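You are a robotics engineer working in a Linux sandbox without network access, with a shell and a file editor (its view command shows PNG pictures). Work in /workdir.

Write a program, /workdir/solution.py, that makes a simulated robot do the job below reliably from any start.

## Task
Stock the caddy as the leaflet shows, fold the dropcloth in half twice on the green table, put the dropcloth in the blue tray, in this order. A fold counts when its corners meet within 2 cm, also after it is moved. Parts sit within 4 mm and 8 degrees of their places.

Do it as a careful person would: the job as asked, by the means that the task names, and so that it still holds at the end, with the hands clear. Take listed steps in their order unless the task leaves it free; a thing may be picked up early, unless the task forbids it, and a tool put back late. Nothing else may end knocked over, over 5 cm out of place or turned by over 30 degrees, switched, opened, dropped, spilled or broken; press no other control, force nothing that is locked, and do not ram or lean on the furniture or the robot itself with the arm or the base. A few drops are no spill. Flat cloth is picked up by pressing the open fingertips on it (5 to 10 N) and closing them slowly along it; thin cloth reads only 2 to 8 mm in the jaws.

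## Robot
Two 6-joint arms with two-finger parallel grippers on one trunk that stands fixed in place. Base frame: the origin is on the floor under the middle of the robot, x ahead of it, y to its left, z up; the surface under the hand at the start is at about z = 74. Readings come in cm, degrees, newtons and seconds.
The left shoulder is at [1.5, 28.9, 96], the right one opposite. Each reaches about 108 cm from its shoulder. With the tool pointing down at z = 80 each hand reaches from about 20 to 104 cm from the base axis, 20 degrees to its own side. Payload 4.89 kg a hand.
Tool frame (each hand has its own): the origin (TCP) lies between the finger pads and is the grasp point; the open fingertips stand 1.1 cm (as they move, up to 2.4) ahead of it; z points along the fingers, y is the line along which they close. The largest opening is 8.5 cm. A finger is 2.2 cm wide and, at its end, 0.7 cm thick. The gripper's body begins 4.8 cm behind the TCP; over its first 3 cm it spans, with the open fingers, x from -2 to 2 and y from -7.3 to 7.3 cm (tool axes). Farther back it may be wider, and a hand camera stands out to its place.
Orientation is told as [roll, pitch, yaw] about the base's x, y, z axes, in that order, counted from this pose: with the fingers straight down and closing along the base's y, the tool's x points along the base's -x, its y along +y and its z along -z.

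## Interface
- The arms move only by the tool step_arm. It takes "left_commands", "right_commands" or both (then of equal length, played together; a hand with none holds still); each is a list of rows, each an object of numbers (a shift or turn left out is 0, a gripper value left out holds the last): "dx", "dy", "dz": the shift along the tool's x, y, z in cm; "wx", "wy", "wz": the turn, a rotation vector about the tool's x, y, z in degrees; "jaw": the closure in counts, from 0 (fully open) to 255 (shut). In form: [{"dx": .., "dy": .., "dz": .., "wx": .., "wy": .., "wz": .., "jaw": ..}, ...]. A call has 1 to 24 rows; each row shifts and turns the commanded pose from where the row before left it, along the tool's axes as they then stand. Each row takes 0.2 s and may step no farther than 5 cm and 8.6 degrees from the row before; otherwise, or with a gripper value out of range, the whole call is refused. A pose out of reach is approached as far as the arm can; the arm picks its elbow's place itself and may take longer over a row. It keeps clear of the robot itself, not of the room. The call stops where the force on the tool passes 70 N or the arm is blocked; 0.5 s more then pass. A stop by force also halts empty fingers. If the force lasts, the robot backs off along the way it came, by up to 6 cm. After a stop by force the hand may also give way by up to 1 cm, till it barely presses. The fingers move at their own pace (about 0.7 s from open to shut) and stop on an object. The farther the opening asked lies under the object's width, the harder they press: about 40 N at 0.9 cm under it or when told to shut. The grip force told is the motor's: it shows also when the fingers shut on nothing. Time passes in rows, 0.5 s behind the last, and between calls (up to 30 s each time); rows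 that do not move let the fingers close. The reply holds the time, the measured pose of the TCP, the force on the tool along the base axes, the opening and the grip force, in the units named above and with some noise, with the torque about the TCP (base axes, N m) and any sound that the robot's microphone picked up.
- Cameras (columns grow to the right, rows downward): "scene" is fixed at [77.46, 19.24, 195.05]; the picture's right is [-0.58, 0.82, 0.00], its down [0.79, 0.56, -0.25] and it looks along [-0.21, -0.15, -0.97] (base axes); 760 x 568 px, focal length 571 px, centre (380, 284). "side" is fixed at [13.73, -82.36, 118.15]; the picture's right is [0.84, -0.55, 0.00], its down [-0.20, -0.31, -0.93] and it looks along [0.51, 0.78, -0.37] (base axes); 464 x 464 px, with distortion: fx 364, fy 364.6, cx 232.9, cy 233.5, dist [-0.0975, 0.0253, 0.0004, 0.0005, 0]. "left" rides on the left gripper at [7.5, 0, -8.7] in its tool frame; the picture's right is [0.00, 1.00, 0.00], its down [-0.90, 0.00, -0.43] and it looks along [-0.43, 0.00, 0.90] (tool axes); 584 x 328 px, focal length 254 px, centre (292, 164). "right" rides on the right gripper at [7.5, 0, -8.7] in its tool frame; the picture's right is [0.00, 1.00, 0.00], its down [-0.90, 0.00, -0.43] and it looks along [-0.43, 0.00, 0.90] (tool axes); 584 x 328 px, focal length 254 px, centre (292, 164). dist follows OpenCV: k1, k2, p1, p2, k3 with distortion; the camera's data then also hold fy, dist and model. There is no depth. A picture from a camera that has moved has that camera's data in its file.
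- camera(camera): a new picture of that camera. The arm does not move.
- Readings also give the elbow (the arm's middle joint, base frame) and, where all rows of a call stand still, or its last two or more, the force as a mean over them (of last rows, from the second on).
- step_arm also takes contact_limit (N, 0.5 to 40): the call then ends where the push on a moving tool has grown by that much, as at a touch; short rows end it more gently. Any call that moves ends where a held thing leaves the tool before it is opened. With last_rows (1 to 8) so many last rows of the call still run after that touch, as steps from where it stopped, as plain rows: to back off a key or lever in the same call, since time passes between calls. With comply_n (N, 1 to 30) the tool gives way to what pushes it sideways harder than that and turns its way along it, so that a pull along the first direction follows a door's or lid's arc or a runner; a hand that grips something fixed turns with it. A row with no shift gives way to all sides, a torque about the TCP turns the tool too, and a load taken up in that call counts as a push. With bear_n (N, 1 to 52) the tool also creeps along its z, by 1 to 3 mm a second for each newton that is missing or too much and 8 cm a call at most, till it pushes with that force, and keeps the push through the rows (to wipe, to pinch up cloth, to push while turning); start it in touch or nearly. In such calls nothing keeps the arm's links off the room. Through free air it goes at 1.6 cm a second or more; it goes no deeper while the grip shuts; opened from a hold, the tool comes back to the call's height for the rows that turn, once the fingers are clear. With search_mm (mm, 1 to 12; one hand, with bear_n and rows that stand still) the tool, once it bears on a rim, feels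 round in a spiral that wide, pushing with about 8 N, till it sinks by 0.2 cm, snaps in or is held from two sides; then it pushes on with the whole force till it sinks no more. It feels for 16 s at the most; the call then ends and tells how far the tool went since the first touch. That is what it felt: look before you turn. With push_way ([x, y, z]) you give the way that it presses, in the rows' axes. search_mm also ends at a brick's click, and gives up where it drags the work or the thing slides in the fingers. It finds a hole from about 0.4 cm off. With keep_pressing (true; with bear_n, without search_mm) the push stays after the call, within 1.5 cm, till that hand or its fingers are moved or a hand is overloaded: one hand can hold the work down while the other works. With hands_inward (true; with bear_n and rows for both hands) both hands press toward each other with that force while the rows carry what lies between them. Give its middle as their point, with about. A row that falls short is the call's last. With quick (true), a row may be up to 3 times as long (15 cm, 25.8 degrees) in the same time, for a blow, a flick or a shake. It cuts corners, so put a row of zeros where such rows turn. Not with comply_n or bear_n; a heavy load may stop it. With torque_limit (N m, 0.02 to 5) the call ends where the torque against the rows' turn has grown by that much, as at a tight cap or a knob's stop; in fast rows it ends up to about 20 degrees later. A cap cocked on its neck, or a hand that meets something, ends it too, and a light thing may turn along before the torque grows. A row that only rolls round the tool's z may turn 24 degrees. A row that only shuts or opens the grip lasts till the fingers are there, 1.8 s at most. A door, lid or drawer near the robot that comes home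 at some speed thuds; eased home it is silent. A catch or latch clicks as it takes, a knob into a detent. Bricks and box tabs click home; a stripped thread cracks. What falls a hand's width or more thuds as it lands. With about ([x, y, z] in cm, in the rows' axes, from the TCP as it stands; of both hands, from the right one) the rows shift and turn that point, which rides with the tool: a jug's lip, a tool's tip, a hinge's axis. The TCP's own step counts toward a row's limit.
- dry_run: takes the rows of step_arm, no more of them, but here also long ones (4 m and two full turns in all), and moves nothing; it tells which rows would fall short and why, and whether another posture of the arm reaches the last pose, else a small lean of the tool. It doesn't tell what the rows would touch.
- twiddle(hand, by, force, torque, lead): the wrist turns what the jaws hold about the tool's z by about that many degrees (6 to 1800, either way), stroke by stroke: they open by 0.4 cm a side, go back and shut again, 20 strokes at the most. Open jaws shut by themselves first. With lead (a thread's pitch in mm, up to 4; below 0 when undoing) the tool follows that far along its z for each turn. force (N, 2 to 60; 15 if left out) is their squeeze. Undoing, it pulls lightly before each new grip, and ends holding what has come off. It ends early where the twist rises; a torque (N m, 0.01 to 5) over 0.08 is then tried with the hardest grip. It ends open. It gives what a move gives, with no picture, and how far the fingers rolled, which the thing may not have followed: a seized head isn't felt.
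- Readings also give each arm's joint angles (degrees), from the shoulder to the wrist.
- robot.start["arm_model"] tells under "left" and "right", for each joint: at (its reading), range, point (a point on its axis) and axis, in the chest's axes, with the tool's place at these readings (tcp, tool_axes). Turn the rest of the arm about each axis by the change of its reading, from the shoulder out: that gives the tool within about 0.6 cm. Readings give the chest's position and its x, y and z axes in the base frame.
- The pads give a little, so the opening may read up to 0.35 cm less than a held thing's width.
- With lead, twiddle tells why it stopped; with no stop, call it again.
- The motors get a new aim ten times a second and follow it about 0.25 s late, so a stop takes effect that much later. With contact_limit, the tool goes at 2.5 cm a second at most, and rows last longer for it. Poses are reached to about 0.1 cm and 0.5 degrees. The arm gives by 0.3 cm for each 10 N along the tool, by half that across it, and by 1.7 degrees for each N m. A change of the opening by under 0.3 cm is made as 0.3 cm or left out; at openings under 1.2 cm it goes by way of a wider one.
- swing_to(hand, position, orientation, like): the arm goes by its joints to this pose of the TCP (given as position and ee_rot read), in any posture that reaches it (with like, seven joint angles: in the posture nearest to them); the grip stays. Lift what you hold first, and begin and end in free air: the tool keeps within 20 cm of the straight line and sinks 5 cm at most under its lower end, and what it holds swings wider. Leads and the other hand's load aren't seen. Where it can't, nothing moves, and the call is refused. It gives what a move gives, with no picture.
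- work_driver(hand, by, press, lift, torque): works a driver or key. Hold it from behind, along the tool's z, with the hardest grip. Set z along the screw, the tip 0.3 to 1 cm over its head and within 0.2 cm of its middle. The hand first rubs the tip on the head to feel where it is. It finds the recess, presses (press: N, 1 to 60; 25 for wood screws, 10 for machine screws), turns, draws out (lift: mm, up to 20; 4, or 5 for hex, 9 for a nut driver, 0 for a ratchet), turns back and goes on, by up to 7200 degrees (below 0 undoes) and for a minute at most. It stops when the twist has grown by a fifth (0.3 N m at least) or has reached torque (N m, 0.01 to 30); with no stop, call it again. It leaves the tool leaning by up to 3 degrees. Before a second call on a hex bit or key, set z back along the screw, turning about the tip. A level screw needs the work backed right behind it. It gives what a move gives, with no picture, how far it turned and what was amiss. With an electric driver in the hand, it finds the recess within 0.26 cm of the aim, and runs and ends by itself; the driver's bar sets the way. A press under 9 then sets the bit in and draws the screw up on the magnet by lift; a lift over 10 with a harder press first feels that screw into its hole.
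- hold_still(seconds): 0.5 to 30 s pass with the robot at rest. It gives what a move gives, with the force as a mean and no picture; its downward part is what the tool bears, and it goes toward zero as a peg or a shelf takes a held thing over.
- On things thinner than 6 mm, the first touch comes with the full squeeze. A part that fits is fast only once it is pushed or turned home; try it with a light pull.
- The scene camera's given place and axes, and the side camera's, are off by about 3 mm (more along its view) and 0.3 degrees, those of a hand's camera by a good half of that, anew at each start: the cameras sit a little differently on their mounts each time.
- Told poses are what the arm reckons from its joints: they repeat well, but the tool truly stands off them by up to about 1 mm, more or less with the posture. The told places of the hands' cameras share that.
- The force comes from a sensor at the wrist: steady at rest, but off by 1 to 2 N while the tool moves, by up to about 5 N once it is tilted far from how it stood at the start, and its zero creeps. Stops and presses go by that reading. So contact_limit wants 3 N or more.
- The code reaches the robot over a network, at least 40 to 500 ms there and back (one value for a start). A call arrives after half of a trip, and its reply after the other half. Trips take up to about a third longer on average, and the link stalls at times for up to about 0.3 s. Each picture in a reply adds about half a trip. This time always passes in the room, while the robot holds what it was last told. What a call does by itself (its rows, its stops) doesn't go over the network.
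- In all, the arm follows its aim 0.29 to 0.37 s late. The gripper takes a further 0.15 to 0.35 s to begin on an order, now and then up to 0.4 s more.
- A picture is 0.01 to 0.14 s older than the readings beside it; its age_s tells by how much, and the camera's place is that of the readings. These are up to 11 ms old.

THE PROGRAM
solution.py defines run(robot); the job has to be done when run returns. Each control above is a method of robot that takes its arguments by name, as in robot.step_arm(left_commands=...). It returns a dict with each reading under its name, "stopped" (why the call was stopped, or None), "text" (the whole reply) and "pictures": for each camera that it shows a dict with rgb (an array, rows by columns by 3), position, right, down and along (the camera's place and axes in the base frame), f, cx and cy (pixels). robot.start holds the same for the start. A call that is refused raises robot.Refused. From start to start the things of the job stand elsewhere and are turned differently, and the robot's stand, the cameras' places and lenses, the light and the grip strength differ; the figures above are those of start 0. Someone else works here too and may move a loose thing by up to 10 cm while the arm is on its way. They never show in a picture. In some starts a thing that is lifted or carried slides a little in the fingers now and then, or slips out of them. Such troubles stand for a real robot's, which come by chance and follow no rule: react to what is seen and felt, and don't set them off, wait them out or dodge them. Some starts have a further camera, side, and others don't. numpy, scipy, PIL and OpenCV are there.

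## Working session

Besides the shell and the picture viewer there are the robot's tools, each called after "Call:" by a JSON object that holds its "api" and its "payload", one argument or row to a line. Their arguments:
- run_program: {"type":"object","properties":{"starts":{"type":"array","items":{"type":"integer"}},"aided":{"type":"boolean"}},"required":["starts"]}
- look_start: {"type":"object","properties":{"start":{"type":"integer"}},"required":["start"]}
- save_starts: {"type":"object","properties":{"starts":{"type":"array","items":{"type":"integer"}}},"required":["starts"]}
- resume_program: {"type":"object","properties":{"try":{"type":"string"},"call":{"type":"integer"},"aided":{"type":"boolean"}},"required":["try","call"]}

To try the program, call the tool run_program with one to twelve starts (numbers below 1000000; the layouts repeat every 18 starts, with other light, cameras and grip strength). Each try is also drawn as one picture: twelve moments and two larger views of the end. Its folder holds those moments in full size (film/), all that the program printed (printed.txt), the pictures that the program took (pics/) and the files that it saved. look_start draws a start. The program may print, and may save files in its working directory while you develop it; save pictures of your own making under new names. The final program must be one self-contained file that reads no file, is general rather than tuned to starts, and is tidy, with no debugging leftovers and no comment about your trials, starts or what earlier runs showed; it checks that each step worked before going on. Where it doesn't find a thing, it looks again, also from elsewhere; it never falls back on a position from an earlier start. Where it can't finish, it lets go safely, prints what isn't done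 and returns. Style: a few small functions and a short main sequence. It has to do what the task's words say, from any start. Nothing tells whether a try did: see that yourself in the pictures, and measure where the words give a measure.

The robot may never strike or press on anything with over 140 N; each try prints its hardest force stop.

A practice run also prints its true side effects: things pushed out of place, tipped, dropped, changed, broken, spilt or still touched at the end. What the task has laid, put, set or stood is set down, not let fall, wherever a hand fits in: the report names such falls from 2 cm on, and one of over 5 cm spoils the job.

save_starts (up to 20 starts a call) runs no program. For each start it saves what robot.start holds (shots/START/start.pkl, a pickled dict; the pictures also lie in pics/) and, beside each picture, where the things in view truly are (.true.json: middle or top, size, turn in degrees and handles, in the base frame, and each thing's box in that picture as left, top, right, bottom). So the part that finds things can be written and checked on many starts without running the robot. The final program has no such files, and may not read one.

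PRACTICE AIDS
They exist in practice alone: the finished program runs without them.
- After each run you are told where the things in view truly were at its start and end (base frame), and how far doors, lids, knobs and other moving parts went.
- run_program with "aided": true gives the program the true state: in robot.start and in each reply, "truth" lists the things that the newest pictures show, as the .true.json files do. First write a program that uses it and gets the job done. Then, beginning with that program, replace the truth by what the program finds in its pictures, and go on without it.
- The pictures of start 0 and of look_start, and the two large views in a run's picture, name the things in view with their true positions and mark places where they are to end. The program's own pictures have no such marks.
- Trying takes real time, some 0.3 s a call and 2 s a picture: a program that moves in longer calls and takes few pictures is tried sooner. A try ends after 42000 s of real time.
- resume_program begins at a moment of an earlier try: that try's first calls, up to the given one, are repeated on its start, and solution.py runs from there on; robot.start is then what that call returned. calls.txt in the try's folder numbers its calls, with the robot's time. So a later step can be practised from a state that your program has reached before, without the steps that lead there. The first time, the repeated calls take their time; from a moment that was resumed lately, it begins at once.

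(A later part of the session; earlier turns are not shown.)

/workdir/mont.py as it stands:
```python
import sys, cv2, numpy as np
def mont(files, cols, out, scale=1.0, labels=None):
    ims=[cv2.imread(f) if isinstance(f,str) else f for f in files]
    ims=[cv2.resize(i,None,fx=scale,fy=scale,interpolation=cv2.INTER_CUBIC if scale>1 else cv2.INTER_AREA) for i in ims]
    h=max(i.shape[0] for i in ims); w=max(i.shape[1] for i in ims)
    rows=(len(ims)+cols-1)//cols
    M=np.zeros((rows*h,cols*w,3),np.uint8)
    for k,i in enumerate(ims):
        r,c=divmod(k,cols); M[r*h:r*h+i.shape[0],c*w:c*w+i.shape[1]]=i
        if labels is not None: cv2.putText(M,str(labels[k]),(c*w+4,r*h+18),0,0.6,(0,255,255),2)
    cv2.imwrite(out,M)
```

Call:
{"api": "run_program", "payload": {
  "starts": [9,12,16],
  "aided": true
}}

```text
start 9: the program ran to its end; ended at 80 s after 38 calls; force stops 2, the hardest at 142 N; side effects: none; picture: runs/005_start9/film.png
truly, at the start (base frame, cm): sage sample pot middle [63.9, -44.5, 76.9], turned -82.0 degrees; brick sample pot middle [62.7, -25.7, 76.9], turned -73.0 degrees; slate sample pot middle [77.9, -40.7, 76.9], turned -144.0 degrees; trim sample pot middle [62.5, -36.9, 76.9], turned -89.0 degrees; mini roller sleeve middle [56.3, -20.1, 79.0], turned -177.0 degrees; mini roller sleeve middle [71.1, -41.9, 79.0], turned 88.0 degrees; painter tape roll middle [75.5, -26.8, 75.8], turned 81.0 degrees; wall filler bottle middle [64.9, -53.0, 79.0], turned -131.0 degrees; sanding block middle [80.3, -51.8, 77.3], turned -87.0 degrees; dropcloth middle [57.1, 9.8, 76.6], its own corners [[53.9, 14.6, 74.1], [57.0, -3.5, 75.8], [60.6, 13.6, 81.4], [60.2, 24.1, 74.1]], 16% lying open; green table top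 [70.5, 5.0, 74.0], turned -90.0 degrees; blue tray top [56.4, 42.6, 74.4], turned -79.0 degrees; paint caddy middle [49.0, -38.0, 77.0], turned -90.0 degrees; leaflet middle [95.2, -35.0, 97.3], turned -90.0 degrees
truly, at the end (base frame, cm): sage sample pot middle [63.9, -44.5, 76.9], turned -82.0 degrees; brick sample pot middle [62.7, -25.7, 76.9], turned -73.0 degrees; slate sample pot middle [77.9, -40.7, 76.9], turned -144.0 degrees; trim sample pot middle [62.5, -36.9, 76.9], turned -89.0 degrees; mini roller sleeve middle [56.3, -20.1, 79.0], turned -177.0 degrees; mini roller sleeve middle [71.1, -41.9, 79.0], turned 88.0 degrees; painter tape roll middle [75.5, -26.8, 75.8], turned 81.0 degrees; wall filler bottle middle [64.9, -53.0, 79.0], turned -131.0 degrees; sanding block middle [80.3, -51.8, 77.3], turned -87.0 degrees; dropcloth middle [57.5, 14.0, 76.1], its own corners [[60.2, 22.7, 74.5], [39.5, 4.3, 74.1], [48.2, 8.8, 75.4], [75.9, 24.3, 74.9]], 50% lying open; green table top [70.5, 5.0, 74.0], turned -90.0 degrees; blue tray top [52.0, 12.4, 74.5], turned -149.0 degrees; paint caddy middle [49.0, -38.0, 77.0], turned -90.0 degrees; leaflet middle [95.2, -35.0, 97.3], turned -90.0 degrees
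at 142 N (the readings are from after the stop); the commanded pose is now the measured one
lay l cmd [77.94 34.28 79.78] at [77.94, 34.28, 79.78] [-0.5, -1.1, 0.2] F [0.7, 0.0, 0.4] w 0.13 42.3 t 49.5 505 stopped in row 16 (left hand): the force on the tool passed its limit at 142 N (the readings are from after the stop); the commanded pose is now the measured one
rel r cmd [ 77.11 -15.91  91.16] at [77.04, -15.95, 91.23] [0.0, 0.2, 0.1] F [0.2, -0.1, -0.4] w 4.0 0.1 t 51.8 528 
CLOTH tri [[57.3, 16.7, 74.1], [77.9, -17.1, 74.1], [55.5, 1.1, 74.6], [74.5, 39.1, 74.8]] 0.56 79.1
 r cmd [59.  16.7 90. ] at [58.95, 16.67, 90.08] [0.1, 0.0, 90.0] F [0.9, 0.0, -0.4] w 4.0 0.1 t 55.5 566 
down r cmd [59.   16.7  76.19] at [58.91, 16.66, 76.39] [0.2, -0.2, 90.0] F [0.0, -0.9, 4.2] w 4.0 0.6 t 58.5 596 
shut r cmd [59.  16.7 76.4] at [58.93, 16.63, 76.55] [0.1, -0.1, 90.0] F [-0.6, -0.7, 3.3] w 0.0 33.6 t 62.0 633 
edge r cmd [ 42.5  -8.5 122. ] at [42.66, -8.52, 122.14] [0.0, 0.3, 44.9] F [0.0, -0.6, -0.4] w 0.0 33.3 t 66.5 683 
edge l cmd [ 42.5  20.5 122. ] at [42.38, 20.4, 122.13] [0.0, 0.1, -44.8] F [-0.4, 0.0, -5.2] w 0.13 42.0 t 66.5 683 
CLOTH edge [[29.6, 21.9, 88.4], [45.1, 6.0, 74.1], [38.3, 19.6, 79.8], [43.3, 26.1, 115.9]] 0.15 120.9
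flat r cmd [80.99 -8.59 78.93] at [80.99, -8.59, 78.93] [-0.1, 0.3, 44.8] F [-0.4, -0.2, 1.9] w 0.0 33.9 t 72.5 757 stopped in row 23 (right hand): the force on the tool passed its limit at 74 N (the readings are from after the stop); the commanded pose is now the measured one
flat l cmd [81.06 20.36 79.2 ] at [81.06, 20.36, 79.2] [0.0, 0.1, -44.8] F [-1.5, -0.6, 1.9] w 0.13 41.5 t 72.5 757 stopped in row 23 (right hand): the force on the tool passed its limit at 74 N (the readings are from after the stop); the commanded pose is now the measured one
CLOTH held flat [[60.2, 22.7, 74.5], [39.5, 4.3, 74.1], [48.2, 8.8, 75.4], [75.9, 24.6, 74.2]] 0.5 79.8
rel l cmd [81.06 20.36 91.2 ] at [80.97, 20.49, 90.96] [-0.1, 0.2, -44.7] F [0.0, 0.1, -0.6] w 5.04 0.1 t 75.8 789 
rel r cmd [80.99 -8.59 90.93] at [81.12, -8.61, 90.76] [0.3, 0.7, 44.9] F [0.0, -0.4, -0.2] w 4.99 0.0 t 75.8 789 
 l cmd [ 60.5  47.  105. ] at [60.55, 47.1, 104.93] [0.2, 0.4, 0.0] F [-0.1, -0.4, -0.3] w 5.04 0.1 t 79.3 798 
 r cmd [ 60.5 -37.  105. ] at [60.83, -37.05, 105.02] [0.1, 0.6, 0.2] F [0.9, -0.1, 0.0] w 5.04 0.1 t 79.3 798 
CLOTH flat [[60.2, 22.7, 74.5], [39.5, 4.3, 74.1], [48.2, 8.8, 75.4], [75.9, 24.3, 74.9]] 0.5 79.8
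[15.79 27.7   9.88 31.75]

start 12: the program ran to its end; ended at 66 s after 38 calls; force stops 1, the hardest at 109 N; side effects: none; picture: runs/005_start12/film.png
truly, at the start (base frame, cm): sage sample pot middle [68.1, -45.7, 76.9], turned -83.0 degrees; brick sample pot middle [58.9, -24.9, 76.9], turned 162.0 degrees; slate sample pot middle [67.9, -58.6, 76.9], turned 162.0 degrees; trim sample pot middle [75.9, -20.6, 76.9], turned -85.0 degrees; mini roller sleeve middle [78.1, -48.9, 79.0], turned -22.0 degrees; mini roller sleeve middle [85.8, -42.2, 79.0], turned -23.0 degrees; painter tape roll middle [74.4, -32.0, 75.8], turned -138.0 degrees; wall filler bottle middle [87.1, -54.5, 79.0], turned 5.0 degrees; sanding block middle [84.2, -61.5, 77.3], turned -102.0 degrees; dropcloth middle [60.7, -3.6, 76.3], its own corners [[55.5, -0.4, 74.1], [64.1, -16.4, 75.8], [62.9, 1.3, 80.8], [59.6, 11.7, 74.1]], 19% lying open; green table top [75.5, -5.0, 74.0], turned -90.0 degrees; blue tray top [61.5, 36.6, 74.4], turned -90.0 degrees; paint caddy middle [54.0, -48.0, 77.0], turned -90.0 degrees; blue tray middle [61.5, 36.6, 76.0], turned -90.0 degrees
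truly, at the end (base frame, cm): sage sample pot middle [68.1, -45.7, 76.9], turned -83.0 degrees; brick sample pot middle [58.9, -24.9, 76.9], turned 162.0 degrees; slate sample pot middle [67.9, -58.6, 76.9], turned 162.0 degrees; trim sample pot middle [75.9, -20.6, 76.9], turned -85.0 degrees; mini roller sleeve middle [78.1, -48.9, 79.0], turned -22.0 degrees; mini roller sleeve middle [85.8, -42.2, 79.0], turned -23.0 degrees; painter tape roll middle [74.4, -32.0, 75.8], turned -138.0 degrees; wall filler bottle middle [87.1, -54.5, 79.0], turned 5.0 degrees; sanding block middle [84.2, -61.5, 77.3], turned -102.0 degrees; dropcloth middle [79.3, -10.0, 74.7], its own corners [[87.2, -16.5, 76.1], [60.0, -16.2, 74.3], [52.4, -3.1, 74.2], [83.6, 8.1, 74.1]], 52% lying open; green table top [75.5, -5.0, 74.0], turned -90.0 degrees; blue tray top [61.5, 36.6, 74.4], turned -90.0 degrees; blue tray middle [61.5, 36.6, 76.0], turned -90.0 degrees; paint caddy middle [54.0, -48.0, 77.0], turned -90.0 degrees; leaflet middle [100.2, -45.0, 97.3], turned -90.0 degrees
366 
CLOTH diag [[48.4, 19.5, 74.1], [60.1, 10.7, 75.2], [65.7, 11.4, 75.4], [54.9, 26.6, 104.5]] 0.2 107.6
lay r cmd [ 83.5 -26.   78. ] at [83.47, -25.93, 78.0] [0.0, 0.1, 0.0] F [-0.2, -0.1, -0.4] w 0.0 23.3 t 36.5 411 
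lay l cmd [83.5 22.  83. ] at [83.52, 21.99, 82.95] [-0.1, 0.0, 0.1] F [0.1, -0.2, -0.1] w 0.15 32.7 t 36.5 411 
rel r cmd [ 83.5 -26.   90. ] at [83.46, -25.94, 89.96] [0.0, 0.1, 0.0] F [-0.2, -0.1, 0.1] w 4.0 0.1 t 38.6 434 
CLOTH tri [[51.8, 19.8, 74.8], [62.7, 10.7, 74.1], [68.4, 11.6, 74.5], [83.2, 24.6, 77.4]] 0.27 82.9
 r cmd [53.5 19.8 90. ] at [53.47, 19.88, 89.96] [0.1, 0.0, 90.0] F [-0.3, -0.2, -0.1] w 4.0 0.1 t 42.0 470 
down r cmd [53.5  19.8  76.19] at [53.62, 19.93, 76.59] [-0.4, 0.0, 89.9] F [0.1, -1.1, 9.2] w 4.03 1.5 t 44.7 502 
shut r cmd [53.5 19.8 76.4] at [53.64, 19.91, 76.78] [-0.1, 0.1, 90.1] F [1.7, 0.0, 8.6] w 0.37 33.4 t 49.4 568 
edge r cmd [ 47.5 -18.5 122. ] at [47.44, -18.27, 122.06] [0.1, -0.1, 45.0] F [-0.9, 4.2, 0.1] w 0.37 33.4 t 54.2 647 
edge l cmd [ 47.5  10.5 122. ] at [47.42, 10.37, 121.98] [-0.1, -0.4, -44.7] F [0.8, -4.3, -0.4] w 0.15 33.0 t 54.2 647 
CLOTH edge [[46.0, -17.2, 119.1], [43.6, -14.8, 91.2], [44.9, -4.1, 82.8], [44.6, 11.2, 115.6]] 0.11 122.2
flat r cmd [ 88.79 -17.72  78.21] at [88.79, -17.72, 78.21] [-2.0, 0.2, 45.1] F [-0.9, 2.5, 0.7] w 0.37 32.9 t 59.9 745 stopped in row 23 (right hand): the force on the tool passed its limit at 109 N (the readings are from after the stop); the commanded pose is now the measured one
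flat l cmd [88.99 10.25 77.65] at [88.99, 10.25, 77.65] [-0.3, -0.2, -44.7] F [0.7, -2.8, 0.2] w 0.15 32.2 t 59.9 745 stopped in row 23 (right hand): the force on the tool passed its limit at 109 N (the readings are from after the stop); the commanded pose is now the measured one
CLOTH held flat [[87.4, -16.7, 75.4], [60.0, -16.2, 74.3], [52.4, -3.1, 74.2], [82.1, 10.8, 74.1]] 0.5 78.3
rel l cmd [88.99 10.25 89.65] at [88.93, 10.38, 89.38] [-0.3, -0.3, -44.6] F [-0.1, 0.0, 0.3] w 5.0 0.0 t 62.7 783 
rel r cmd [ 88.79 -17.72  90.21] at [88.81, -17.73, 90.06] [-2.1, 0.3, 45.2] F [-0.4, -0.1, -0.1] w 5.03 0.0 t 62.7 783 
 l cmd [ 65.5  37.  105. ] at [65.47, 37.04, 104.91] [0.2, -0.1, -0.3] F [0.1, 0.1, 0.1] w 5.0 0.1 t 65.9 793 
 r cmd [ 65.5 -47.  105. ] at [65.4, -46.84, 104.97] [-0.2, -0.2, -0.1] F [-0.5, -0.1, 0.3] w 5.03 0.0 t 65.9 793 
CLOTH flat [[87.2, -16.5, 76.1], [60.0, -16.2, 74.3], [52.4, -3.1, 74.2], [83.6, 8.1, 74.1]] 0.52 78.3
[24.94 27.26 15.15 33.15]

start 16: the program ran to its end; ended at 85 s after 38 calls; force stops 1, the hardest at 104 N; side effects: none; picture: runs/005_start16/film.png
truly, at the start (base frame, cm): sage sample pot middle [77.9, -35.4, 76.9], turned 81.0 degrees; brick sample pot middle [60.9, -20.0, 76.9], turned -135.0 degrees; slate sample pot middle [58.2, -53.2, 76.9], turned -73.0 degrees; trim sample pot middle [58.5, -34.0, 76.9], turned -88.0 degrees; mini roller sleeve middle [64.7, -33.6, 79.0], turned 10.0 degrees; mini roller sleeve middle [62.2, -44.2, 79.0], turned 53.0 degrees; painter tape roll middle [73.5, -19.2, 75.8], turned -45.0 degrees; wall filler bottle middle [72.3, -45.4, 79.0], turned -125.0 degrees; sanding block middle [74.5, -52.6, 77.3], turned -96.0 degrees; dropcloth middle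 [57.4, 9.1, 76.3], its own corners [[52.7, 13.0, 74.1], [60.1, -3.6, 75.5], [59.4, 13.4, 79.8], [61.6, 23.8, 74.1]], 18% lying open; green table top [65.5, 5.0, 74.0], turned -90.0 degrees; blue tray top [63.0, 45.2, 74.4], turned -84.0 degrees; leaflet middle [90.2, -35.0, 97.3], turned -90.0 degrees; paint caddy middle [44.0, -38.0, 77.0], turned -90.0 degrees
truly, at the end (base frame, cm): sage sample pot middle [77.9, -35.4, 76.9], turned 81.0 degrees; brick sample pot middle [60.9, -20.0, 76.9], turned -135.0 degrees; slate sample pot middle [58.2, -53.2, 76.9], turned -73.0 degrees; trim sample pot middle [58.5, -34.0, 76.9], turned -88.0 degrees; mini roller sleeve middle [64.7, -33.6, 79.0], turned 10.0 degrees; mini roller sleeve middle [62.2, -44.2, 79.0], turned 53.0 degrees; painter tape roll middle [73.8, -19.2, 75.8], turned -48.0 degrees; wall filler bottle middle [72.3, -45.4, 79.0], turned -125.0 degrees; sanding block middle [74.5, -52.6, 77.3], turned -96.0 degrees; dropcloth middle [59.3, 10.8, 74.6], its own corners [[77.8, -8.6, 77.9], [40.6, 0.2, 74.5], [55.4, 20.8, 74.1], [65.6, 21.6, 74.6]], 63% lying open; green table top [65.5, 5.0, 74.0], turned -90.0 degrees; blue tray top [64.7, 44.7, 74.4], turned -84.0 degrees; blue tray middle [64.7, 44.7, 76.0], turned -84.0 degrees; paint caddy middle [44.0, -38.0, 77.0], turned -90.0 degrees; leaflet middle [90.2, -35.0, 97.3], turned -90.0 degrees
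, 0.0] w 0.13 26.5 t 41.4 430 
CLOTH diag [[43.2, 16.0, 74.1], [43.4, -16.5, 106.6], [44.9, 2.4, 80.7], [35.2, 38.1, 93.9]] 0.26 106.6
lay r cmd [ 73.5 -16.   78. ] at [73.57, -15.85, 80.16] [0.6, -0.1, 0.3] F [-11.4, 1.6, 45.0] w 0.28 9.0 t 46.5 479 
lay l cmd [73.5 32.  83. ] at [73.56, 33.19, 80.38] [-0.1, -0.2, -0.1] F [-7.8, -0.5, 22.7] w 0.13 26.6 t 46.5 479 
rel r cmd [ 73.5 -16.   90. ] at [73.55, -15.97, 89.97] [0.0, 0.0, -0.1] F [0.6, 0.0, -0.6] w 4.0 0.0 t 51.2 535 
CLOTH tri [[39.2, 18.1, 74.1], [75.0, -14.3, 78.7], [53.9, 2.8, 74.1], [63.1, 39.0, 74.7]] 0.63 78.7
 r cmd [40.9 18.1 90. ] at [40.97, 18.18, 89.94] [-0.4, 0.1, 90.1] F [0.2, 0.2, -0.2] w 3.96 0.0 t 55.0 579 
down r cmd [40.9  18.1  76.19] at [40.98, 18.18, 76.4] [-0.4, 0.0, 90.0] F [0.1, -0.7, 5.8] w 4.0 0.3 t 58.2 616 
shut r cmd [40.9 18.1 76.4] at [41.07, 18.19, 76.6] [-0.2, 0.0, 89.9] F [1.7, -0.9, 5.3] w 0.2 26.6 t 63.0 674 
edge r cmd [ 37.5  -8.5 122. ] at [37.61, -8.45, 121.95] [0.1, -0.1, 45.1] F [0.6, 0.6, -0.7] w 0.2 26.6 t 68.6 733 
edge l cmd [ 37.5  20.5 122. ] at [37.52, 21.79, 118.19] [-0.1, -0.2, -45.0] F [-0.4, 0.3, -0.4] w 0.08 26.4 t 68.6 733 
CLOTH edge [[37.5, -8.5, 119.5], [38.8, -3.3, 74.6], [44.4, 26.4, 78.1], [33.3, 20.4, 106.1]] 0.1 120.6
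flat r cmd [76.33 -8.47 78.9 ] at [76.33, -8.47, 78.9] [-0.2, -0.2, 44.9] F [-5.7, 5.6, 2.4] w 0.2 27.1 t 74.9 797 stopped in row 23 (right hand): the force on the tool passed its limit at 104 N (the readings are from after the stop); the commanded pose is now the measured one
flat l cmd [76.7  21.61 76.56] at [76.7, 21.61, 76.56] [0.1, 0.0, -45.0] F [1.6, 0.6, 6.9] w 0.08 27.2 t 74.9 797 stopped in row 23 (right hand): the force on the tool passed its limit at 104 N (the readings are from after the stop); the commanded pose is now the measured one
CLOTH held flat [[76.2, -8.5, 76.3], [40.6, 0.2, 74.5], [55.4, 20.8, 74.1], [65.6, 21.7, 74.9]] 0.61 78.4
rel l cmd [76.7  21.61 88.56] at [76.35, 21.61, 88.46] [0.0, -0.2, -45.0] F [-0.6, 0.4, 0.4] w 5.0 0.1 t 79.7 836 
rel r cmd [76.33 -8.47 90.9 ] at [76.42, -8.51, 90.81] [0.2, -0.1, 45.0] F [0.5, 0.1, -0.4] w 5.08 0.1 t 79.7 836 
 l cmd [ 55.5  47.  105. ] at [55.21, 47.0, 104.8] [-0.1, 0.1, 0.1] F [-0.8, 0.3, -0.1] w 5.0 0.0 t 83.5 846 
 r cmd [ 55.5 -37.  105. ] at [55.74, -37.1, 105.04] [0.2, 0.4, 0.3] F [-0.1, 0.2, -0.7] w 5.08 0.0 t 83.5 846 
CLOTH flat [[77.8, -8.6, 77.9], [40.6, 0.2, 74.5], [55.4, 20.8, 74.1], [65.6, 21.6, 74.6]] 0.63 78.4
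[32.74 38.38 25.37 10.24]
```

```bash
cd /workdir; for s in 9 12 16; do echo == $s; head -22 runs/005_start$s/printed.txt | grep -v "sep4[57]" | cut -c1-175; done
```

```text
== 9
CLOTH  [[53.9, 14.6, 74.1], [57.0, -3.5, 75.8], [60.6, 13.6, 81.4], [60.2, 24.1, 74.1]] 0.16 82.0
down l cmd [60.   22.41 76.19] at [60.05, 22.38, 76.48] [-0.5, -0.1, -6.5] F [-1.6, 0.5, 7.2] w 4.03 1.2 t 3.8 28 
shut l cmd [60.   22.41 76.4 ] at [60.04, 22.39, 76.66] [-0.4, -0.1, -6.4] F [0.9, -1.0, 6.8] w 0.13 41.5 t 7.3 79 
lift l cmd [ 60.5  -5.  135. ] at [60.4, -2.79, 128.29] [0.0, -0.3, -0.2] F [0.1, -0.3, -0.6] w 0.13 41.2 t 11.8 132 
CLOTH hang [[59.9, -6.2, 91.3], [65.9, -11.1, 74.1], [65.1, 4.0, 84.6], [58.3, 3.3, 123.2]] 0.12 127.0
kite l cmd [ 60.5  29.  101. ] at [60.45, 31.23, 94.09] [-0.2, 0.0, 0.2] F [0.1, -0.7, 0.0] w 0.13 42.0 t 16.8 187 
CLOTH kite [[62.3, 12.9, 74.1], [62.7, -11.3, 74.1], [56.6, 5.7, 74.2], [57.3, 36.7, 88.6]] 0.36 92.8
 r cmd [62.7 -9.6 90. ] at [62.75, -9.65, 90.03] [0.0, 0.1, 0.0] F [0.1, -0.6, 0.4] w 8.51 0.0 t 20.8 224 
down r cmd [62.7  -9.6  76.19] at [62.72, -9.67, 76.35] [0.1, -0.2, 0.0] F [-0.9, 0.3, 3.3] w 4.0 0.5 t 23.8 252 
shut r cmd [62.7 -9.6 76.4] at [62.76, -9.65, 76.53] [0.1, 0.0, 0.1] F [0.1, 0.2, 2.8] w 0.19 41.7 t 37.5 378 
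diag r cmd [ 48.5 -13.  108. ] at [48.51, -12.98, 108.02] [0.0, 0.0, 0.1] F [-0.1, 0.1, -0.8] w 0.19 41.9 t 41.5 418 
diag l cmd [ 48.5  29.  108. ] at [48.46, 31.19, 100.97] [-0.1, 0.0, 0.2] F [0.2, -0.3, -0.4] w 0.13 42.0 t 41.5 418 
sep49 r cmd [ 48.5 -16.5 108. ] at [48.52, -16.51, 107.95] [0.0, 0.0, 0.1] F [0.3, 0.9, -0.9] w 0.19 41.9 t 44.7 452 
sep49 l cmd [ 48.5  32.5 108. ] at [48.45, 34.69, 100.96] [-0.1, 0.0, 0.2] F [-0.1, -0.5, 0.0] w 0.13 41.8 t 44.7 452 
CLOTH diag [[55.1, 16.1, 74.4], [48.3, -16.6, 105.5], [48.5, -1.6, 77.3], [44.8, 39.8, 95.2]] 0.25 106.6
lay r cmd [ 77.11 -15.91  79.16] at [77.11, -15.91, 79.16] [0.0, 0.1, 0.1] F [0.5, -0.5, -0.3] w 0.19 41.5 t 49.5 505 stopped in row 16 (left hand): the force on the tool pass
lay l cmd [77.94 34.28 79.78] at [77.94, 34.28, 79.78] [-0.5, -1.1, 0.2] F [0.7, 0.0, 0.4] w 0.13 42.3 t 49.5 505 stopped in row 16 (left hand): the force on the tool passed i
rel r cmd [ 77.11 -15.91  91.16] at [77.04, -15.95, 91.23] [0.0, 0.2, 0.1] F [0.2, -0.1, -0.4] w 4.0 0.1 t 51.8 528 
== 12
CLOTH  [[55.5, -0.4, 74.1], [64.1, -16.4, 75.8], [62.9, 1.3, 80.8], [59.6, 11.7, 74.1]] 0.19 82.1
down l cmd [59.87 10.02 76.19] at [59.83, 9.95, 76.46] [-0.2, -0.2, 9.1] F [-0.2, -0.1, 6.6] w 4.03 0.7 t 3.3 24 
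shut l cmd [59.87 10.02 76.4 ] at [59.96, 9.96, 76.64] [-0.3, 0.0, 9.1] F [0.7, -1.1, 7.5] w 0.15 33.0 t 7.2 78 
lift l cmd [ 65.5 -15.  135. ] at [65.38, -9.54, 118.05] [-0.1, -0.1, 0.1] F [0.2, -0.4, -0.5] w 0.15 32.8 t 10.5 120 
CLOTH hang [[61.1, -13.1, 83.8], [64.9, -17.1, 74.1], [69.8, -2.5, 75.3], [67.2, -5.8, 114.5]] 0.12 117.2
kite l cmd [ 65.5  19.  101. ] at [65.48, 24.46, 83.86] [-0.1, -0.1, 0.2] F [0.6, -0.3, 0.3] w 0.15 32.7 t 14.9 171 
CLOTH kite [[68.3, -3.8, 75.9], [64.8, -17.1, 74.1], [69.1, 0.7, 74.4], [65.7, 24.8, 78.7]] 0.29 83.0
 r cmd [ 64.8 -15.4  90. ] at [64.74, -15.35, 90.0] [-0.2, 0.1, 0.0] F [0.1, 0.3, 0.0] w 8.51 0.1 t 17.8 202 
down r cmd [ 64.8  -15.4   76.19] at [64.84, -15.37, 76.55] [0.4, -0.3, 0.1] F [-2.0, 0.1, 7.5] w 4.0 1.6 t 20.4 231 
shut r cmd [ 64.8 -15.4  76.4] at [64.89, -15.32, 76.72] [0.4, -0.1, 0.2] F [0.0, 1.9, 6.7] w 0.07 32.9 t 25.5 284 
diag r cmd [ 53.49 -23.08 108.07] at [53.49, -23.08, 108.07] [0.1, 0.0, 0.0] F [-0.5, 0.3, 0.2] w 0.0 23.1 t 28.7 327 stopped in row 11 (right hand): the held thing left the t
diag l cmd [53.51 24.47 90.78] at [53.51, 24.47, 90.78] [-0.1, -0.1, 0.1] F [0.5, -0.6, -0.3] w 0.15 32.9 t 28.7 327 stopped in row 11 (right hand): the held thing left the to
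sep49 r cmd [ 53.5 -26.5 108. ] at [53.45, -26.46, 108.07] [0.1, 0.1, 0.0] F [-0.4, 0.0, 0.2] w 0.0 23.7 t 32.3 366 
sep49 l cmd [ 53.5  22.5 108. ] at [53.46, 22.46, 107.96] [-0.1, -0.1, 0.1] F [0.3, -0.6, 0.2] w 0.15 32.8 t 32.3 366 
CLOTH diag [[48.4, 19.5, 74.1], [60.1, 10.7, 75.2], [65.7, 11.4, 75.4], [54.9, 26.6, 104.5]] 0.2 107.6
lay r cmd [ 83.5 -26.   78. ] at [83.47, -25.93, 78.0] [0.0, 0.1, 0.0] F [-0.2, -0.1, -0.4] w 0.0 23.3 t 36.5 411 
lay l cmd [83.5 22.  83. ] at [83.52, 21.99, 82.95] [-0.1, 0.0, 0.1] F [0.1, -0.2, -0.1] w 0.15 32.7 t 36.5 411 
rel r cmd [ 83.5 -26.   90. ] at [83.46, -25.94, 89.96] [0.0, 0.1, 0.0] F [-0.2, -0.1, 0.1] w 4.0 0.1 t 38.6 434 
== 16
CLOTH  [[52.7, 13.0, 74.1], [60.1, -3.6, 75.5], [59.4, 13.4, 79.8], [61.6, 23.8, 74.1]] 0.18 81.9
down l cmd [61.51 22.1  76.19] at [61.55, 22.11, 76.46] [-0.4, 0.1, -2.9] F [-1.8, 0.2, 6.4] w 4.05 0.2 t 4.2 22 
shut l cmd [61.51 22.1  76.4 ] at [61.62, 22.05, 76.64] [-0.1, -0.1, -3.0] F [-0.9, -0.5, 5.7] w 0.13 26.8 t 9.2 82 
lift l cmd [ 55.5  -5.  135. ] at [55.47, -3.75, 131.36] [-0.2, -0.1, -0.1] F [-1.5, -0.6, -0.2] w 0.13 26.7 t 14.2 138 
CLOTH hang [[48.5, -5.1, 94.1], [51.3, -6.0, 76.8], [51.9, 5.2, 91.9], [49.1, 2.8, 121.4]] 0.12 129.3
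kite l cmd [ 55.5  29.  101. ] at [55.57, 30.27, 97.22] [-0.3, -0.2, -0.2] F [-0.5, -0.3, 0.2] w 0.13 27.2 t 19.5 193 
CLOTH kite [[51.0, 10.4, 74.1], [51.2, -9.6, 74.5], [54.9, 16.9, 74.1], [48.6, 35.3, 86.5]] 0.33 95.2
 r cmd [51.2 -7.9 90. ] at [51.22, -7.84, 89.97] [-0.2, 0.0, 0.0] F [-0.1, 0.1, 0.1] w 8.53 0.1 t 22.7 227 
down r cmd [51.2  -7.9  76.19] at [51.24, -7.84, 76.41] [0.2, 0.1, 0.0] F [-0.8, -0.4, 5.4] w 4.07 0.9 t 26.0 259 
shut r cmd [51.2 -7.9 76.4] at [51.26, -7.8, 76.58] [0.3, -0.2, 0.2] F [-0.9, 0.8, 5.1] w 0.28 8.5 t 34.8 359 
diag r cmd [ 43.5 -13.  108. ] at [43.5, -13.0, 107.99] [0.2, -0.3, 0.1] F [0.7, 0.5, -0.7] w 0.28 8.6 t 37.9 393 
diag l cmd [ 43.5  29.  108. ] at [43.52, 30.25, 104.18] [-0.2, -0.2, -0.1] F [0.1, -0.5, 0.0] w 0.13 27.1 t 37.9 393 
sep49 r cmd [ 43.5 -16.5 108. ] at [43.48, -16.44, 108.04] [0.2, -0.2, 0.1] F [0.1, 1.2, -0.7] w 0.28 8.6 t 41.4 430 
sep49 l cmd [ 43.5  32.5 108. ] at [43.55, 33.73, 104.16] [-0.3, -0.2, -0.1] F [0.0, -0.9, 0.0] w 0.13 26.5 t 41.4 430 
CLOTH diag [[43.2, 16.0, 74.1], [43.4, -16.5, 106.6], [44.9, 2.4, 80.7], [35.2, 38.1, 93.9]] 0.26 106.6
lay r cmd [ 73.5 -16.   78. ] at [73.57, -15.85, 80.16] [0.6, -0.1, 0.3] F [-11.4, 1.6, 45.0] w 0.28 9.0 t 46.5 479 
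lay l cmd [73.5 32.  83. ] at [73.56, 33.19, 80.38] [-0.1, -0.2, -0.1] F [-7.8, -0.5, 22.7] w 0.13 26.6 t 46.5 479 
rel r cmd [ 73.5 -16.   90. ] at [73.55, -15.97, 89.97] [0.0, 0.0, -0.1] F [0.6, 0.0, -0.6] w 4.0 0.0 t 51.2 535 
```

View /workdir/runs/005_start9/film.png

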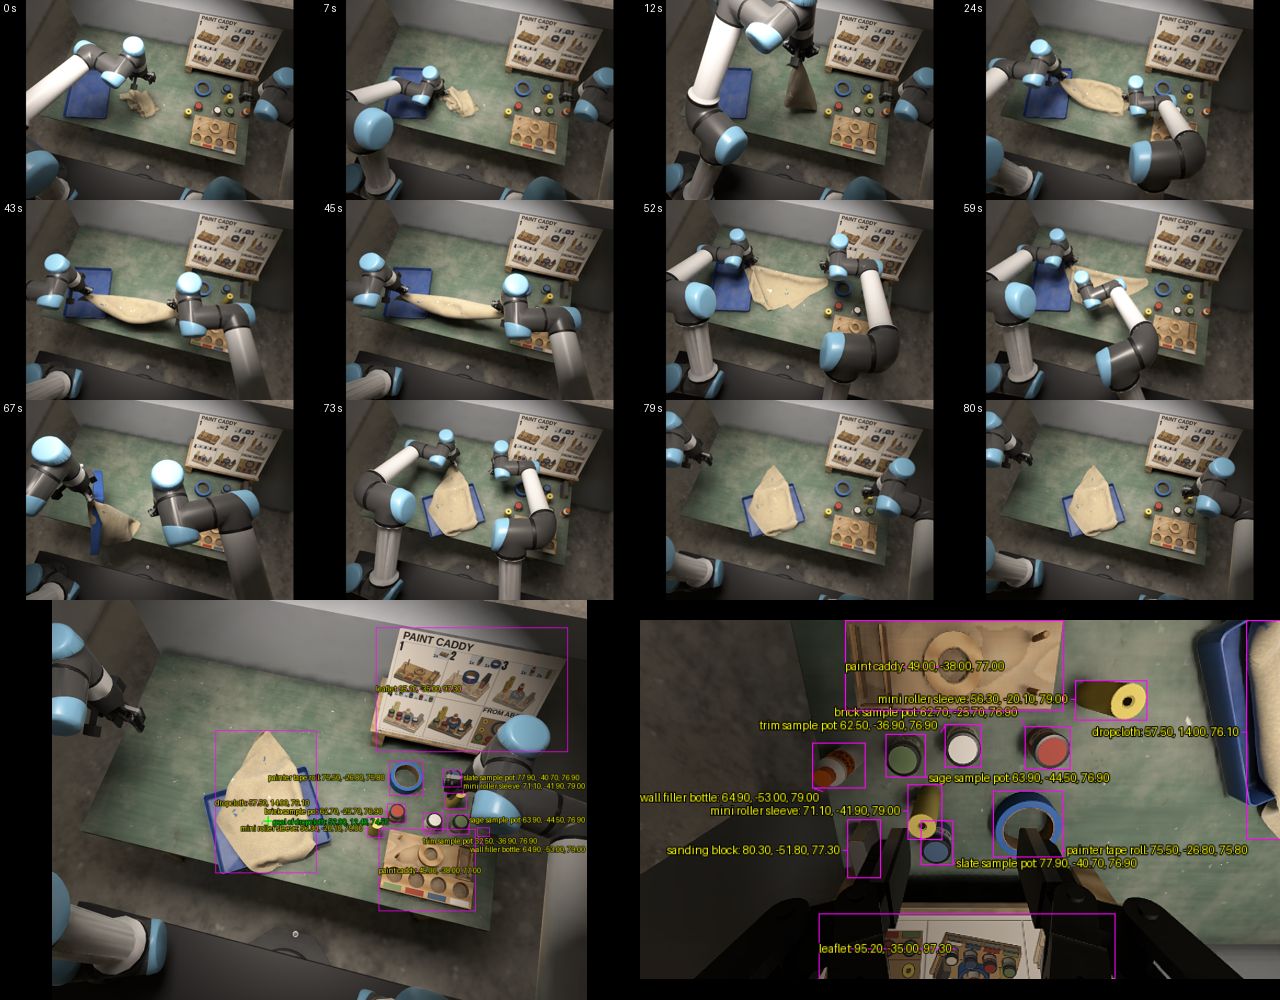

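```bash
cd /workdir
cat > vis.py <<'E'
import json, numpy as np, cv2, glob
def load(f):
    p=json.load(open(f.replace('.png','.json')))
    p={k:(np.array(v,float) if isinstance(v,list) else v) for k,v in p.items()}
    p['rgb']=cv2.imread(f)[:,:,::-1].copy(); return p
def project(p,P):
    d=np.asarray(P,float)-p['position']; z=d@p['along']
    x=d@p['right']/z; y=d@p['down']/z
    if 'dist' in p:
        k1,k2,p1,p2,k3=p['dist']; r=x*x+y*y; g=1+k1*r+k2*r*r+k3*r**3
        x,y=x*g+2*p1*x*y+p2*(r+2*x*x), y*g+p1*(r+2*y*y)+2*p2*x*y
    return np.stack([p['cx']+p['f']*x,p['cy']+p.get('fy',p['f'])*y],-1)
def ortho(p,x0,x1,y0,y1,z,res):
    X,Y=np.meshgrid(np.arange(x0,x1,res),np.arange(y0,y1,res),indexing='ij')
    uv=project(p,np.stack([X,Y,np.full_like(X,z)],-1)).astype(np.float32)
    return cv2.remap(p['rgb'],uv[...,0]-0.5,uv[...,1]-0.5,cv2.INTER_CUBIC)
def ray(p,u,v):
    d=p['along']+p['right']*(u-p['cx'])/p['f']+p['down']*(v-p['cy'])/p['f']; return d/np.linalg.norm(d)
def hit(p,u,v,z):
    d=ray(p,u,v); return p['position']+d*(z-p['position'][2])/d[2]
def tri(obs):
    A=np.zeros((3,3));b=np.zeros(3)
    for p,u,v in obs:
        d=ray(p,u,v);M=np.eye(3)-np.outer(d,d);A+=M;b+=M@p['position']
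    return np.linalg.solve(A,b)
E
cat > base.py <<'E'
import numpy as np, cv2, time, json
from scipy.spatial.transform import Rotation as Rot
np.set_printoptions(precision=2,suppress=True,linewidth=160)
LOG=open('log.txt','w',buffering=1)
def log(*a): print(*a,file=LOG)
R0=np.diag([-1.,1.,-1.])
def tool_axes(rpy): return Rot.from_euler('xyz',rpy,degrees=True).as_matrix()@R0
def down(yaw,pitch=0,roll=0): return tool_axes([roll,pitch,yaw])
def angle(A,B): return np.degrees(Rot.from_matrix(A.T@B).magnitude())
def row_to(p,R,p1,R1):
    d=R.T@(p1-p); w=np.degrees(Rot.from_matrix(R.T@R1).as_rotvec())
    return dict(zip(('dx','dy','dz','wx','wy','wz'),map(float,(*d,*w))))
def lerp(a,b,t):
    return a[0]+(b[0]-a[0])*t, a[1]@Rot.from_rotvec(Rot.from_matrix(a[1].T@b[1]).as_rotvec()*t).as_matrix()
def tip(w): return float(np.interp(w,[0,1.84,3.12,4.52,5.84,7.24,8.52],[2.48,2.47,2.38,2.24,1.97,1.6,1.13]))
def counts(w): return int(np.clip(round((8.52-w)/0.0334),0,255))
def V(*a): return np.array(a,float)
def unit(v): v=np.array(v,float); return v/np.linalg.norm(v)
def yaw_for(u,near=0):
    y=np.degrees(np.arctan2(-u[0],u[1])); return (y-near+90)%180-90+near
class Bot:
    def __init__(s,robot):
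        s.r=robot; s.last=robot.start
        if 'left_position' not in s.last: s.last=robot.hold_still(seconds=0.5)
        s.cmd={h:s.pose(h) for h in('left','right')}; s.t0=time.time()
    def pose(s,h): return np.array(s.last[h+'_position'],float),tool_axes(s.last[h+'_ee_rot'])
    def log(s,h,tag=''):
        L=s.last; log(tag,h[0],'cmd',s.cmd[h][0],'at',L[h+'_position'],L[h+'_ee_rot'],'F',L[h+'_ft_force'],'w',L[h+'_grip_width'],L[h+'_grip_force'],'t',L['time_s'],round(time.time()-s.t0),(L['stopped'] or '')[:90])
    def path(s,ways,step=4.0,tag='',sync=True,**kw):
        P={h:[s.cmd[h]] for h in ways}; J={h:{} for h in ways}
        for i in range(len(next(iter(ways.values())))):
            G={h:(np.array(w[i][0],float),P[h][-1][1] if w[i][1] is None else w[i][1]) for h,w in ways.items()}
            st=step[i] if isinstance(step,(list,tuple)) else step
            n=max(1,*[int(np.ceil(max(np.linalg.norm(g[0]-P[h][-1][0])/st,angle(P[h][-1][1],g[1])/8)-1e-6)) for h,g in G.items()])
            for h,g in G.items():
                if len(ways[h][i])>2: J[h][len(P[h])-1]=int(ways[h][i][2])
                a=P[h][-1]; P[h]+=[lerp(a,g,k/n) for k in range(1,n+1)]
        n=len(next(iter(P.values())))-1
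        for i in range(0,n,24):
            a={}
            for h in P:
                rows=[row_to(*(s.cmd[h] if k==i else P[h][k]),*P[h][k+1]) for k in range(i,min(n,i+24))]
                for k,j in J[h].items():
                    if i<=k<i+24: rows[k-i]['jaw']=j
                a[h+'_commands']=rows; s.cmd[h]=P[h][min(n,i+24)]
            s.last=s.r.step_arm(**a,**kw)
            bad=bool(s.last['stopped'])
            for h in P:
                p,R=s.pose(h); e=np.linalg.norm(p-s.cmd[h][0])
                if e>1.5: log('SHORT',h,s.cmd[h][0],p,s.last['text'].split('chest axes')[-1][-200:]); bad=True
                free=np.linalg.norm(s.last[h+'_ft_force'])<2.5
                if s.last['stopped'] or e>1.5 or (sync and free and (e>0.2 or angle(R,s.cmd[h][1])>0.8)): s.cmd[h]=(p,R)
            if bad: break
        for h in P: s.log(h,tag)
        return s.last
    def move(s,h,p,R=None,jaw=None,**kw): return s.path({h:[(p,R) if jaw is None else (p,R,jaw)]},**kw)
    def by(s,h,d,**kw): return s.move(h,s.cmd[h][0]+np.array(d,float),**kw)
    def rows(s,h,rows,tag='',**kw):
        s.last=s.r.step_arm(**{h+'_commands':rows},**kw)
        if kw: s.cmd[h]=s.pose(h)
        s.log(h,tag); return s.last
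    def jaw(s,h,j): return s.rows(h,[{'jaw':int(j)}],'jaw%d'%j)
    def cam(s,c):
        if c=='side' and c not in s.r.start['pictures']: return
        r=s.r.camera(camera=c); s.cr=r; return r['pictures'][c]
    def cloth(s,c='scene',tag=''):
        s.cam(c)
        for t in s.cr.get('truth',[]):
            if t['name']=='dropcloth': log('CLOTH',tag,t['own_corners'],t['lies_open'],t['top_z']); return np.array(t['own_corners'])
def table_of(robot):
    for t in robot.start['truth']:
        if t['name']=='green table': return t['top'][:2]
E
cat base.py > solution.py; cat >> solution.py <<'E'
def run(robot):
    b=Bot(robot); tx,ty=table_of(robot); h='right'; cx,cy=tx-21.5,ty-43
    def view(x,y,z,yaw,pitch):
        R=down(yaw,pitch); b.move(h,V(x,y,z)-R@V(7.5,0,-8.7),R); b.cam(h)
    b.move('left',V(50,40,105),down(0))
    b.move(h,V(cx+8,cy,100),down(0))
    for a in [(cx-5,cy,106,0,15),(cx-5,cy-9,102,0,15),(cx-5,cy+9,102,0,15),(cx+2,cy+9,102,0,25),(cx+2,cy,102,0,25),(cx+2,cy-9,102,0,25),(cx,cy-8,104,45,20),(cx+2,cy-10,104,90,15),(cx,cy,108,45,20),(cx,cy,108,-45,20),(cx+2,cy+8,104,-90,15)]: view(*a)
    b.move(h,V(cx,cy,95),down(0),jaw=255)
    for dx,dy,z,yaw in [(-8.0,0,79,0),(4,6,78,0),(4,2.8,79,0),(4,0,79,0),(-4.2,3.2,79,0),(3.8,-8.9,80,0)]:
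        b.path({h:[(V(cx+dx,cy+dy,86),down(yaw)),(V(cx+dx,cy+dy,z+2.5),None)]})
        b.by(h,V(0,0,-6),step=0.25,contact_limit=3,tag=f'touch {dx} {dy}')
        b.move(h,V(cx+dx,cy+dy,86))
E
```

```text
(no output)
```

Call:
{"api": "run_program", "payload": {
  "starts": [1],
  "aided": true
}}

```text
start 1: the program ran to its end; ended at 65 s after 43 calls; force stops 0; side effects: none; picture: runs/006_start1/film.png
truly, at the start (base frame, cm): sage sample pot middle [69.3, -24.1, 76.9], turned -86.0 degrees; brick sample pot middle [68.1, -12.9, 76.9], turned -115.0 degrees; slate sample pot middle [62.1, -40.6, 76.9], turned 175.0 degrees; trim sample pot middle [54.9, 2.7, 76.9], turned 17.0 degrees; mini roller sleeve middle [75.9, -20.7, 79.0], turned 54.0 degrees; mini roller sleeve middle [82.8, -26.9, 79.0], turned 124.0 degrees; painter tape roll middle [79.8, -11.1, 75.8], turned 84.0 degrees; wall filler bottle middle [68.6, -35.6, 79.0], turned 122.0 degrees; sanding block middle [83.3, -37.2, 77.3], turned -59.0 degrees; dropcloth middle [62.2, 21.6, 76.6], its own corners [[56.7, 23.7, 74.1], [67.2, 9.8, 77.1], [59.6, 19.9, 81.2], [57.9, 36.1, 74.1]], 17% lying open; green table top [75.5, 20.0, 74.0], turned -90.0 degrees; blue tray top [74.7, 66.7, 74.4], turned -86.0 degrees; paint caddy middle [54.0, -23.0, 77.0], turned -90.0 degrees; leaflet middle [100.2, -20.0, 97.3], turned -90.0 degrees
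truly, at the end (base frame, cm): sage sample pot middle [69.3, -24.1, 76.9], turned -86.0 degrees; brick sample pot middle [68.1, -12.9, 76.9], turned -115.0 degrees; slate sample pot middle [62.1, -40.6, 76.9], turned 175.0 degrees; trim sample pot middle [54.9, 2.7, 76.9], turned 17.0 degrees; mini roller sleeve middle [75.9, -20.7, 79.0], turned 54.0 degrees; mini roller sleeve middle [82.8, -26.9, 79.0], turned 124.0 degrees; painter tape roll middle [79.8, -11.1, 75.8], turned 84.0 degrees; wall filler bottle middle [68.6, -35.6, 79.0], turned 122.0 degrees; sanding block middle [83.3, -37.2, 77.3], turned -59.0 degrees; dropcloth middle [62.2, 21.6, 76.6], its own corners [[56.7, 23.7, 74.1], [67.2, 9.8, 77.1], [59.6, 19.9, 81.2], [57.9, 36.1, 74.1]], 17% lying open; green table top [75.5, 20.0, 74.0], turned -90.0 degrees; blue tray top [74.7, 66.7, 74.4], turned -86.0 degrees; paint caddy middle [54.0, -23.0, 77.0], turned -90.0 degrees; leaflet middle [100.2, -20.0, 97.3], turned -90.0 degrees
```

```bash
cd /workdir; ls runs/006_start1; grep "touch\|SHORT" runs/006_start1/log.txt | cut -c1-150; python3 -c "
from mont import *
from vis import *
f=sorted(glob.glob('runs/006_start1/pics/*_right.png'))[1:]
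print(f)
mont(f,3,'v/a.png',1.1,range(len(f)))"
```

```text
calls.txt
film
film.png
log.txt
pics
printed.txt
solution.py
SHORT right [ 46.  -23.   75.5] [ 45.93 -22.94  79.43] 0], [0.0, 1.0, 0.0], [0.0, 0.0, 1.0]]
touch -8.0 0 r cmd [ 45.93 -22.94  79.43] at [45.93, -22.94, 79.43] [0.2, 0.0, -0.3] F [1.2, 0.0, 0.2] w 0.0 20.0 t 30.9 104 stopped in row 10 (right 
SHORT right [ 58.  -17.   74.5] [ 58.07 -16.97  77.3 ] 0], [0.0, 1.0, 0.0], [0.0, 0.0, 1.0]]
touch 4 6 r cmd [ 58.07 -16.97  77.3 ] at [58.07, -16.97, 77.3] [-0.1, 0.2, 0.2] F [1.0, -0.4, -0.5] w 0.0 19.6 t 37.4 125 stopped in row 15 (right ha
SHORT right [ 58.  -20.2  75.5] [ 57.99 -20.17  78.9 ] 0], [0.0, 1.0, 0.0], [0.0, 0.0, 1.0]]
touch 4 2.8 r cmd [ 57.99 -20.17  78.9 ] at [57.99, -20.17, 78.9] [0.0, -0.1, 0.0] F [0.4, -0.5, 1.6] w 0.0 20.8 t 43.0 147 stopped in row 13 (right h
SHORT right [ 58.  -23.   75.5] [ 57.98 -23.02  77.28] 0], [0.0, 1.0, 0.0], [0.0, 0.0, 1.0]]
touch 4 0 r cmd [ 57.98 -23.02  77.28] at [57.98, -23.02, 77.28] [0.0, -0.1, 0.0] F [1.0, -0.2, -0.7] w 0.0 19.3 t 49.8 173 stopped in row 19 (right h
SHORT right [ 49.8 -19.8  75.5] [ 49.78 -19.8   77.3 ] 0], [0.0, 1.0, 0.0], [0.0, 0.0, 1.0]]
touch -4.2 3.2 r cmd [ 49.78 -19.8   77.3 ] at [49.78, -19.8, 77.3] [0.0, 0.0, 0.0] F [0.9, -0.1, -0.5] w 0.0 19.9 t 57.1 199 stopped in row 19 (right
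SHORT right [ 57.8 -31.9  76.5] [ 57.86 -31.86  79.36] 0], [0.0, 1.0, 0.0], [0.0, 0.0, 1.0]]
touch 3.8 -8.9 r cmd [ 57.86 -31.86  79.36] at [57.86, -31.86, 79.36] [0.0, -0.1, 0.0] F [0.3, -0.1, -1.4] w 0.0 20.1 t 63.6 224 stopped in row 15 (ri
['runs/006_start1/pics/004_right.png', 'runs/006_start1/pics/007_right.png', 'runs/006_start1/pics/009_right.png', 'runs/006_start1/pics/011_right.png', 'runs/006_start1/pics/013_right.png', 'runs/006_start1/pics/016_right.png', 'runs/006_start1/pics/018_right.png', 'runs/006_start1/pics/020_right.png', 'runs/006_start1/pics/023_right.png', 'runs/006_start1/pics/025_right.png', 'runs/006_start1/pics/028_right.png']
```

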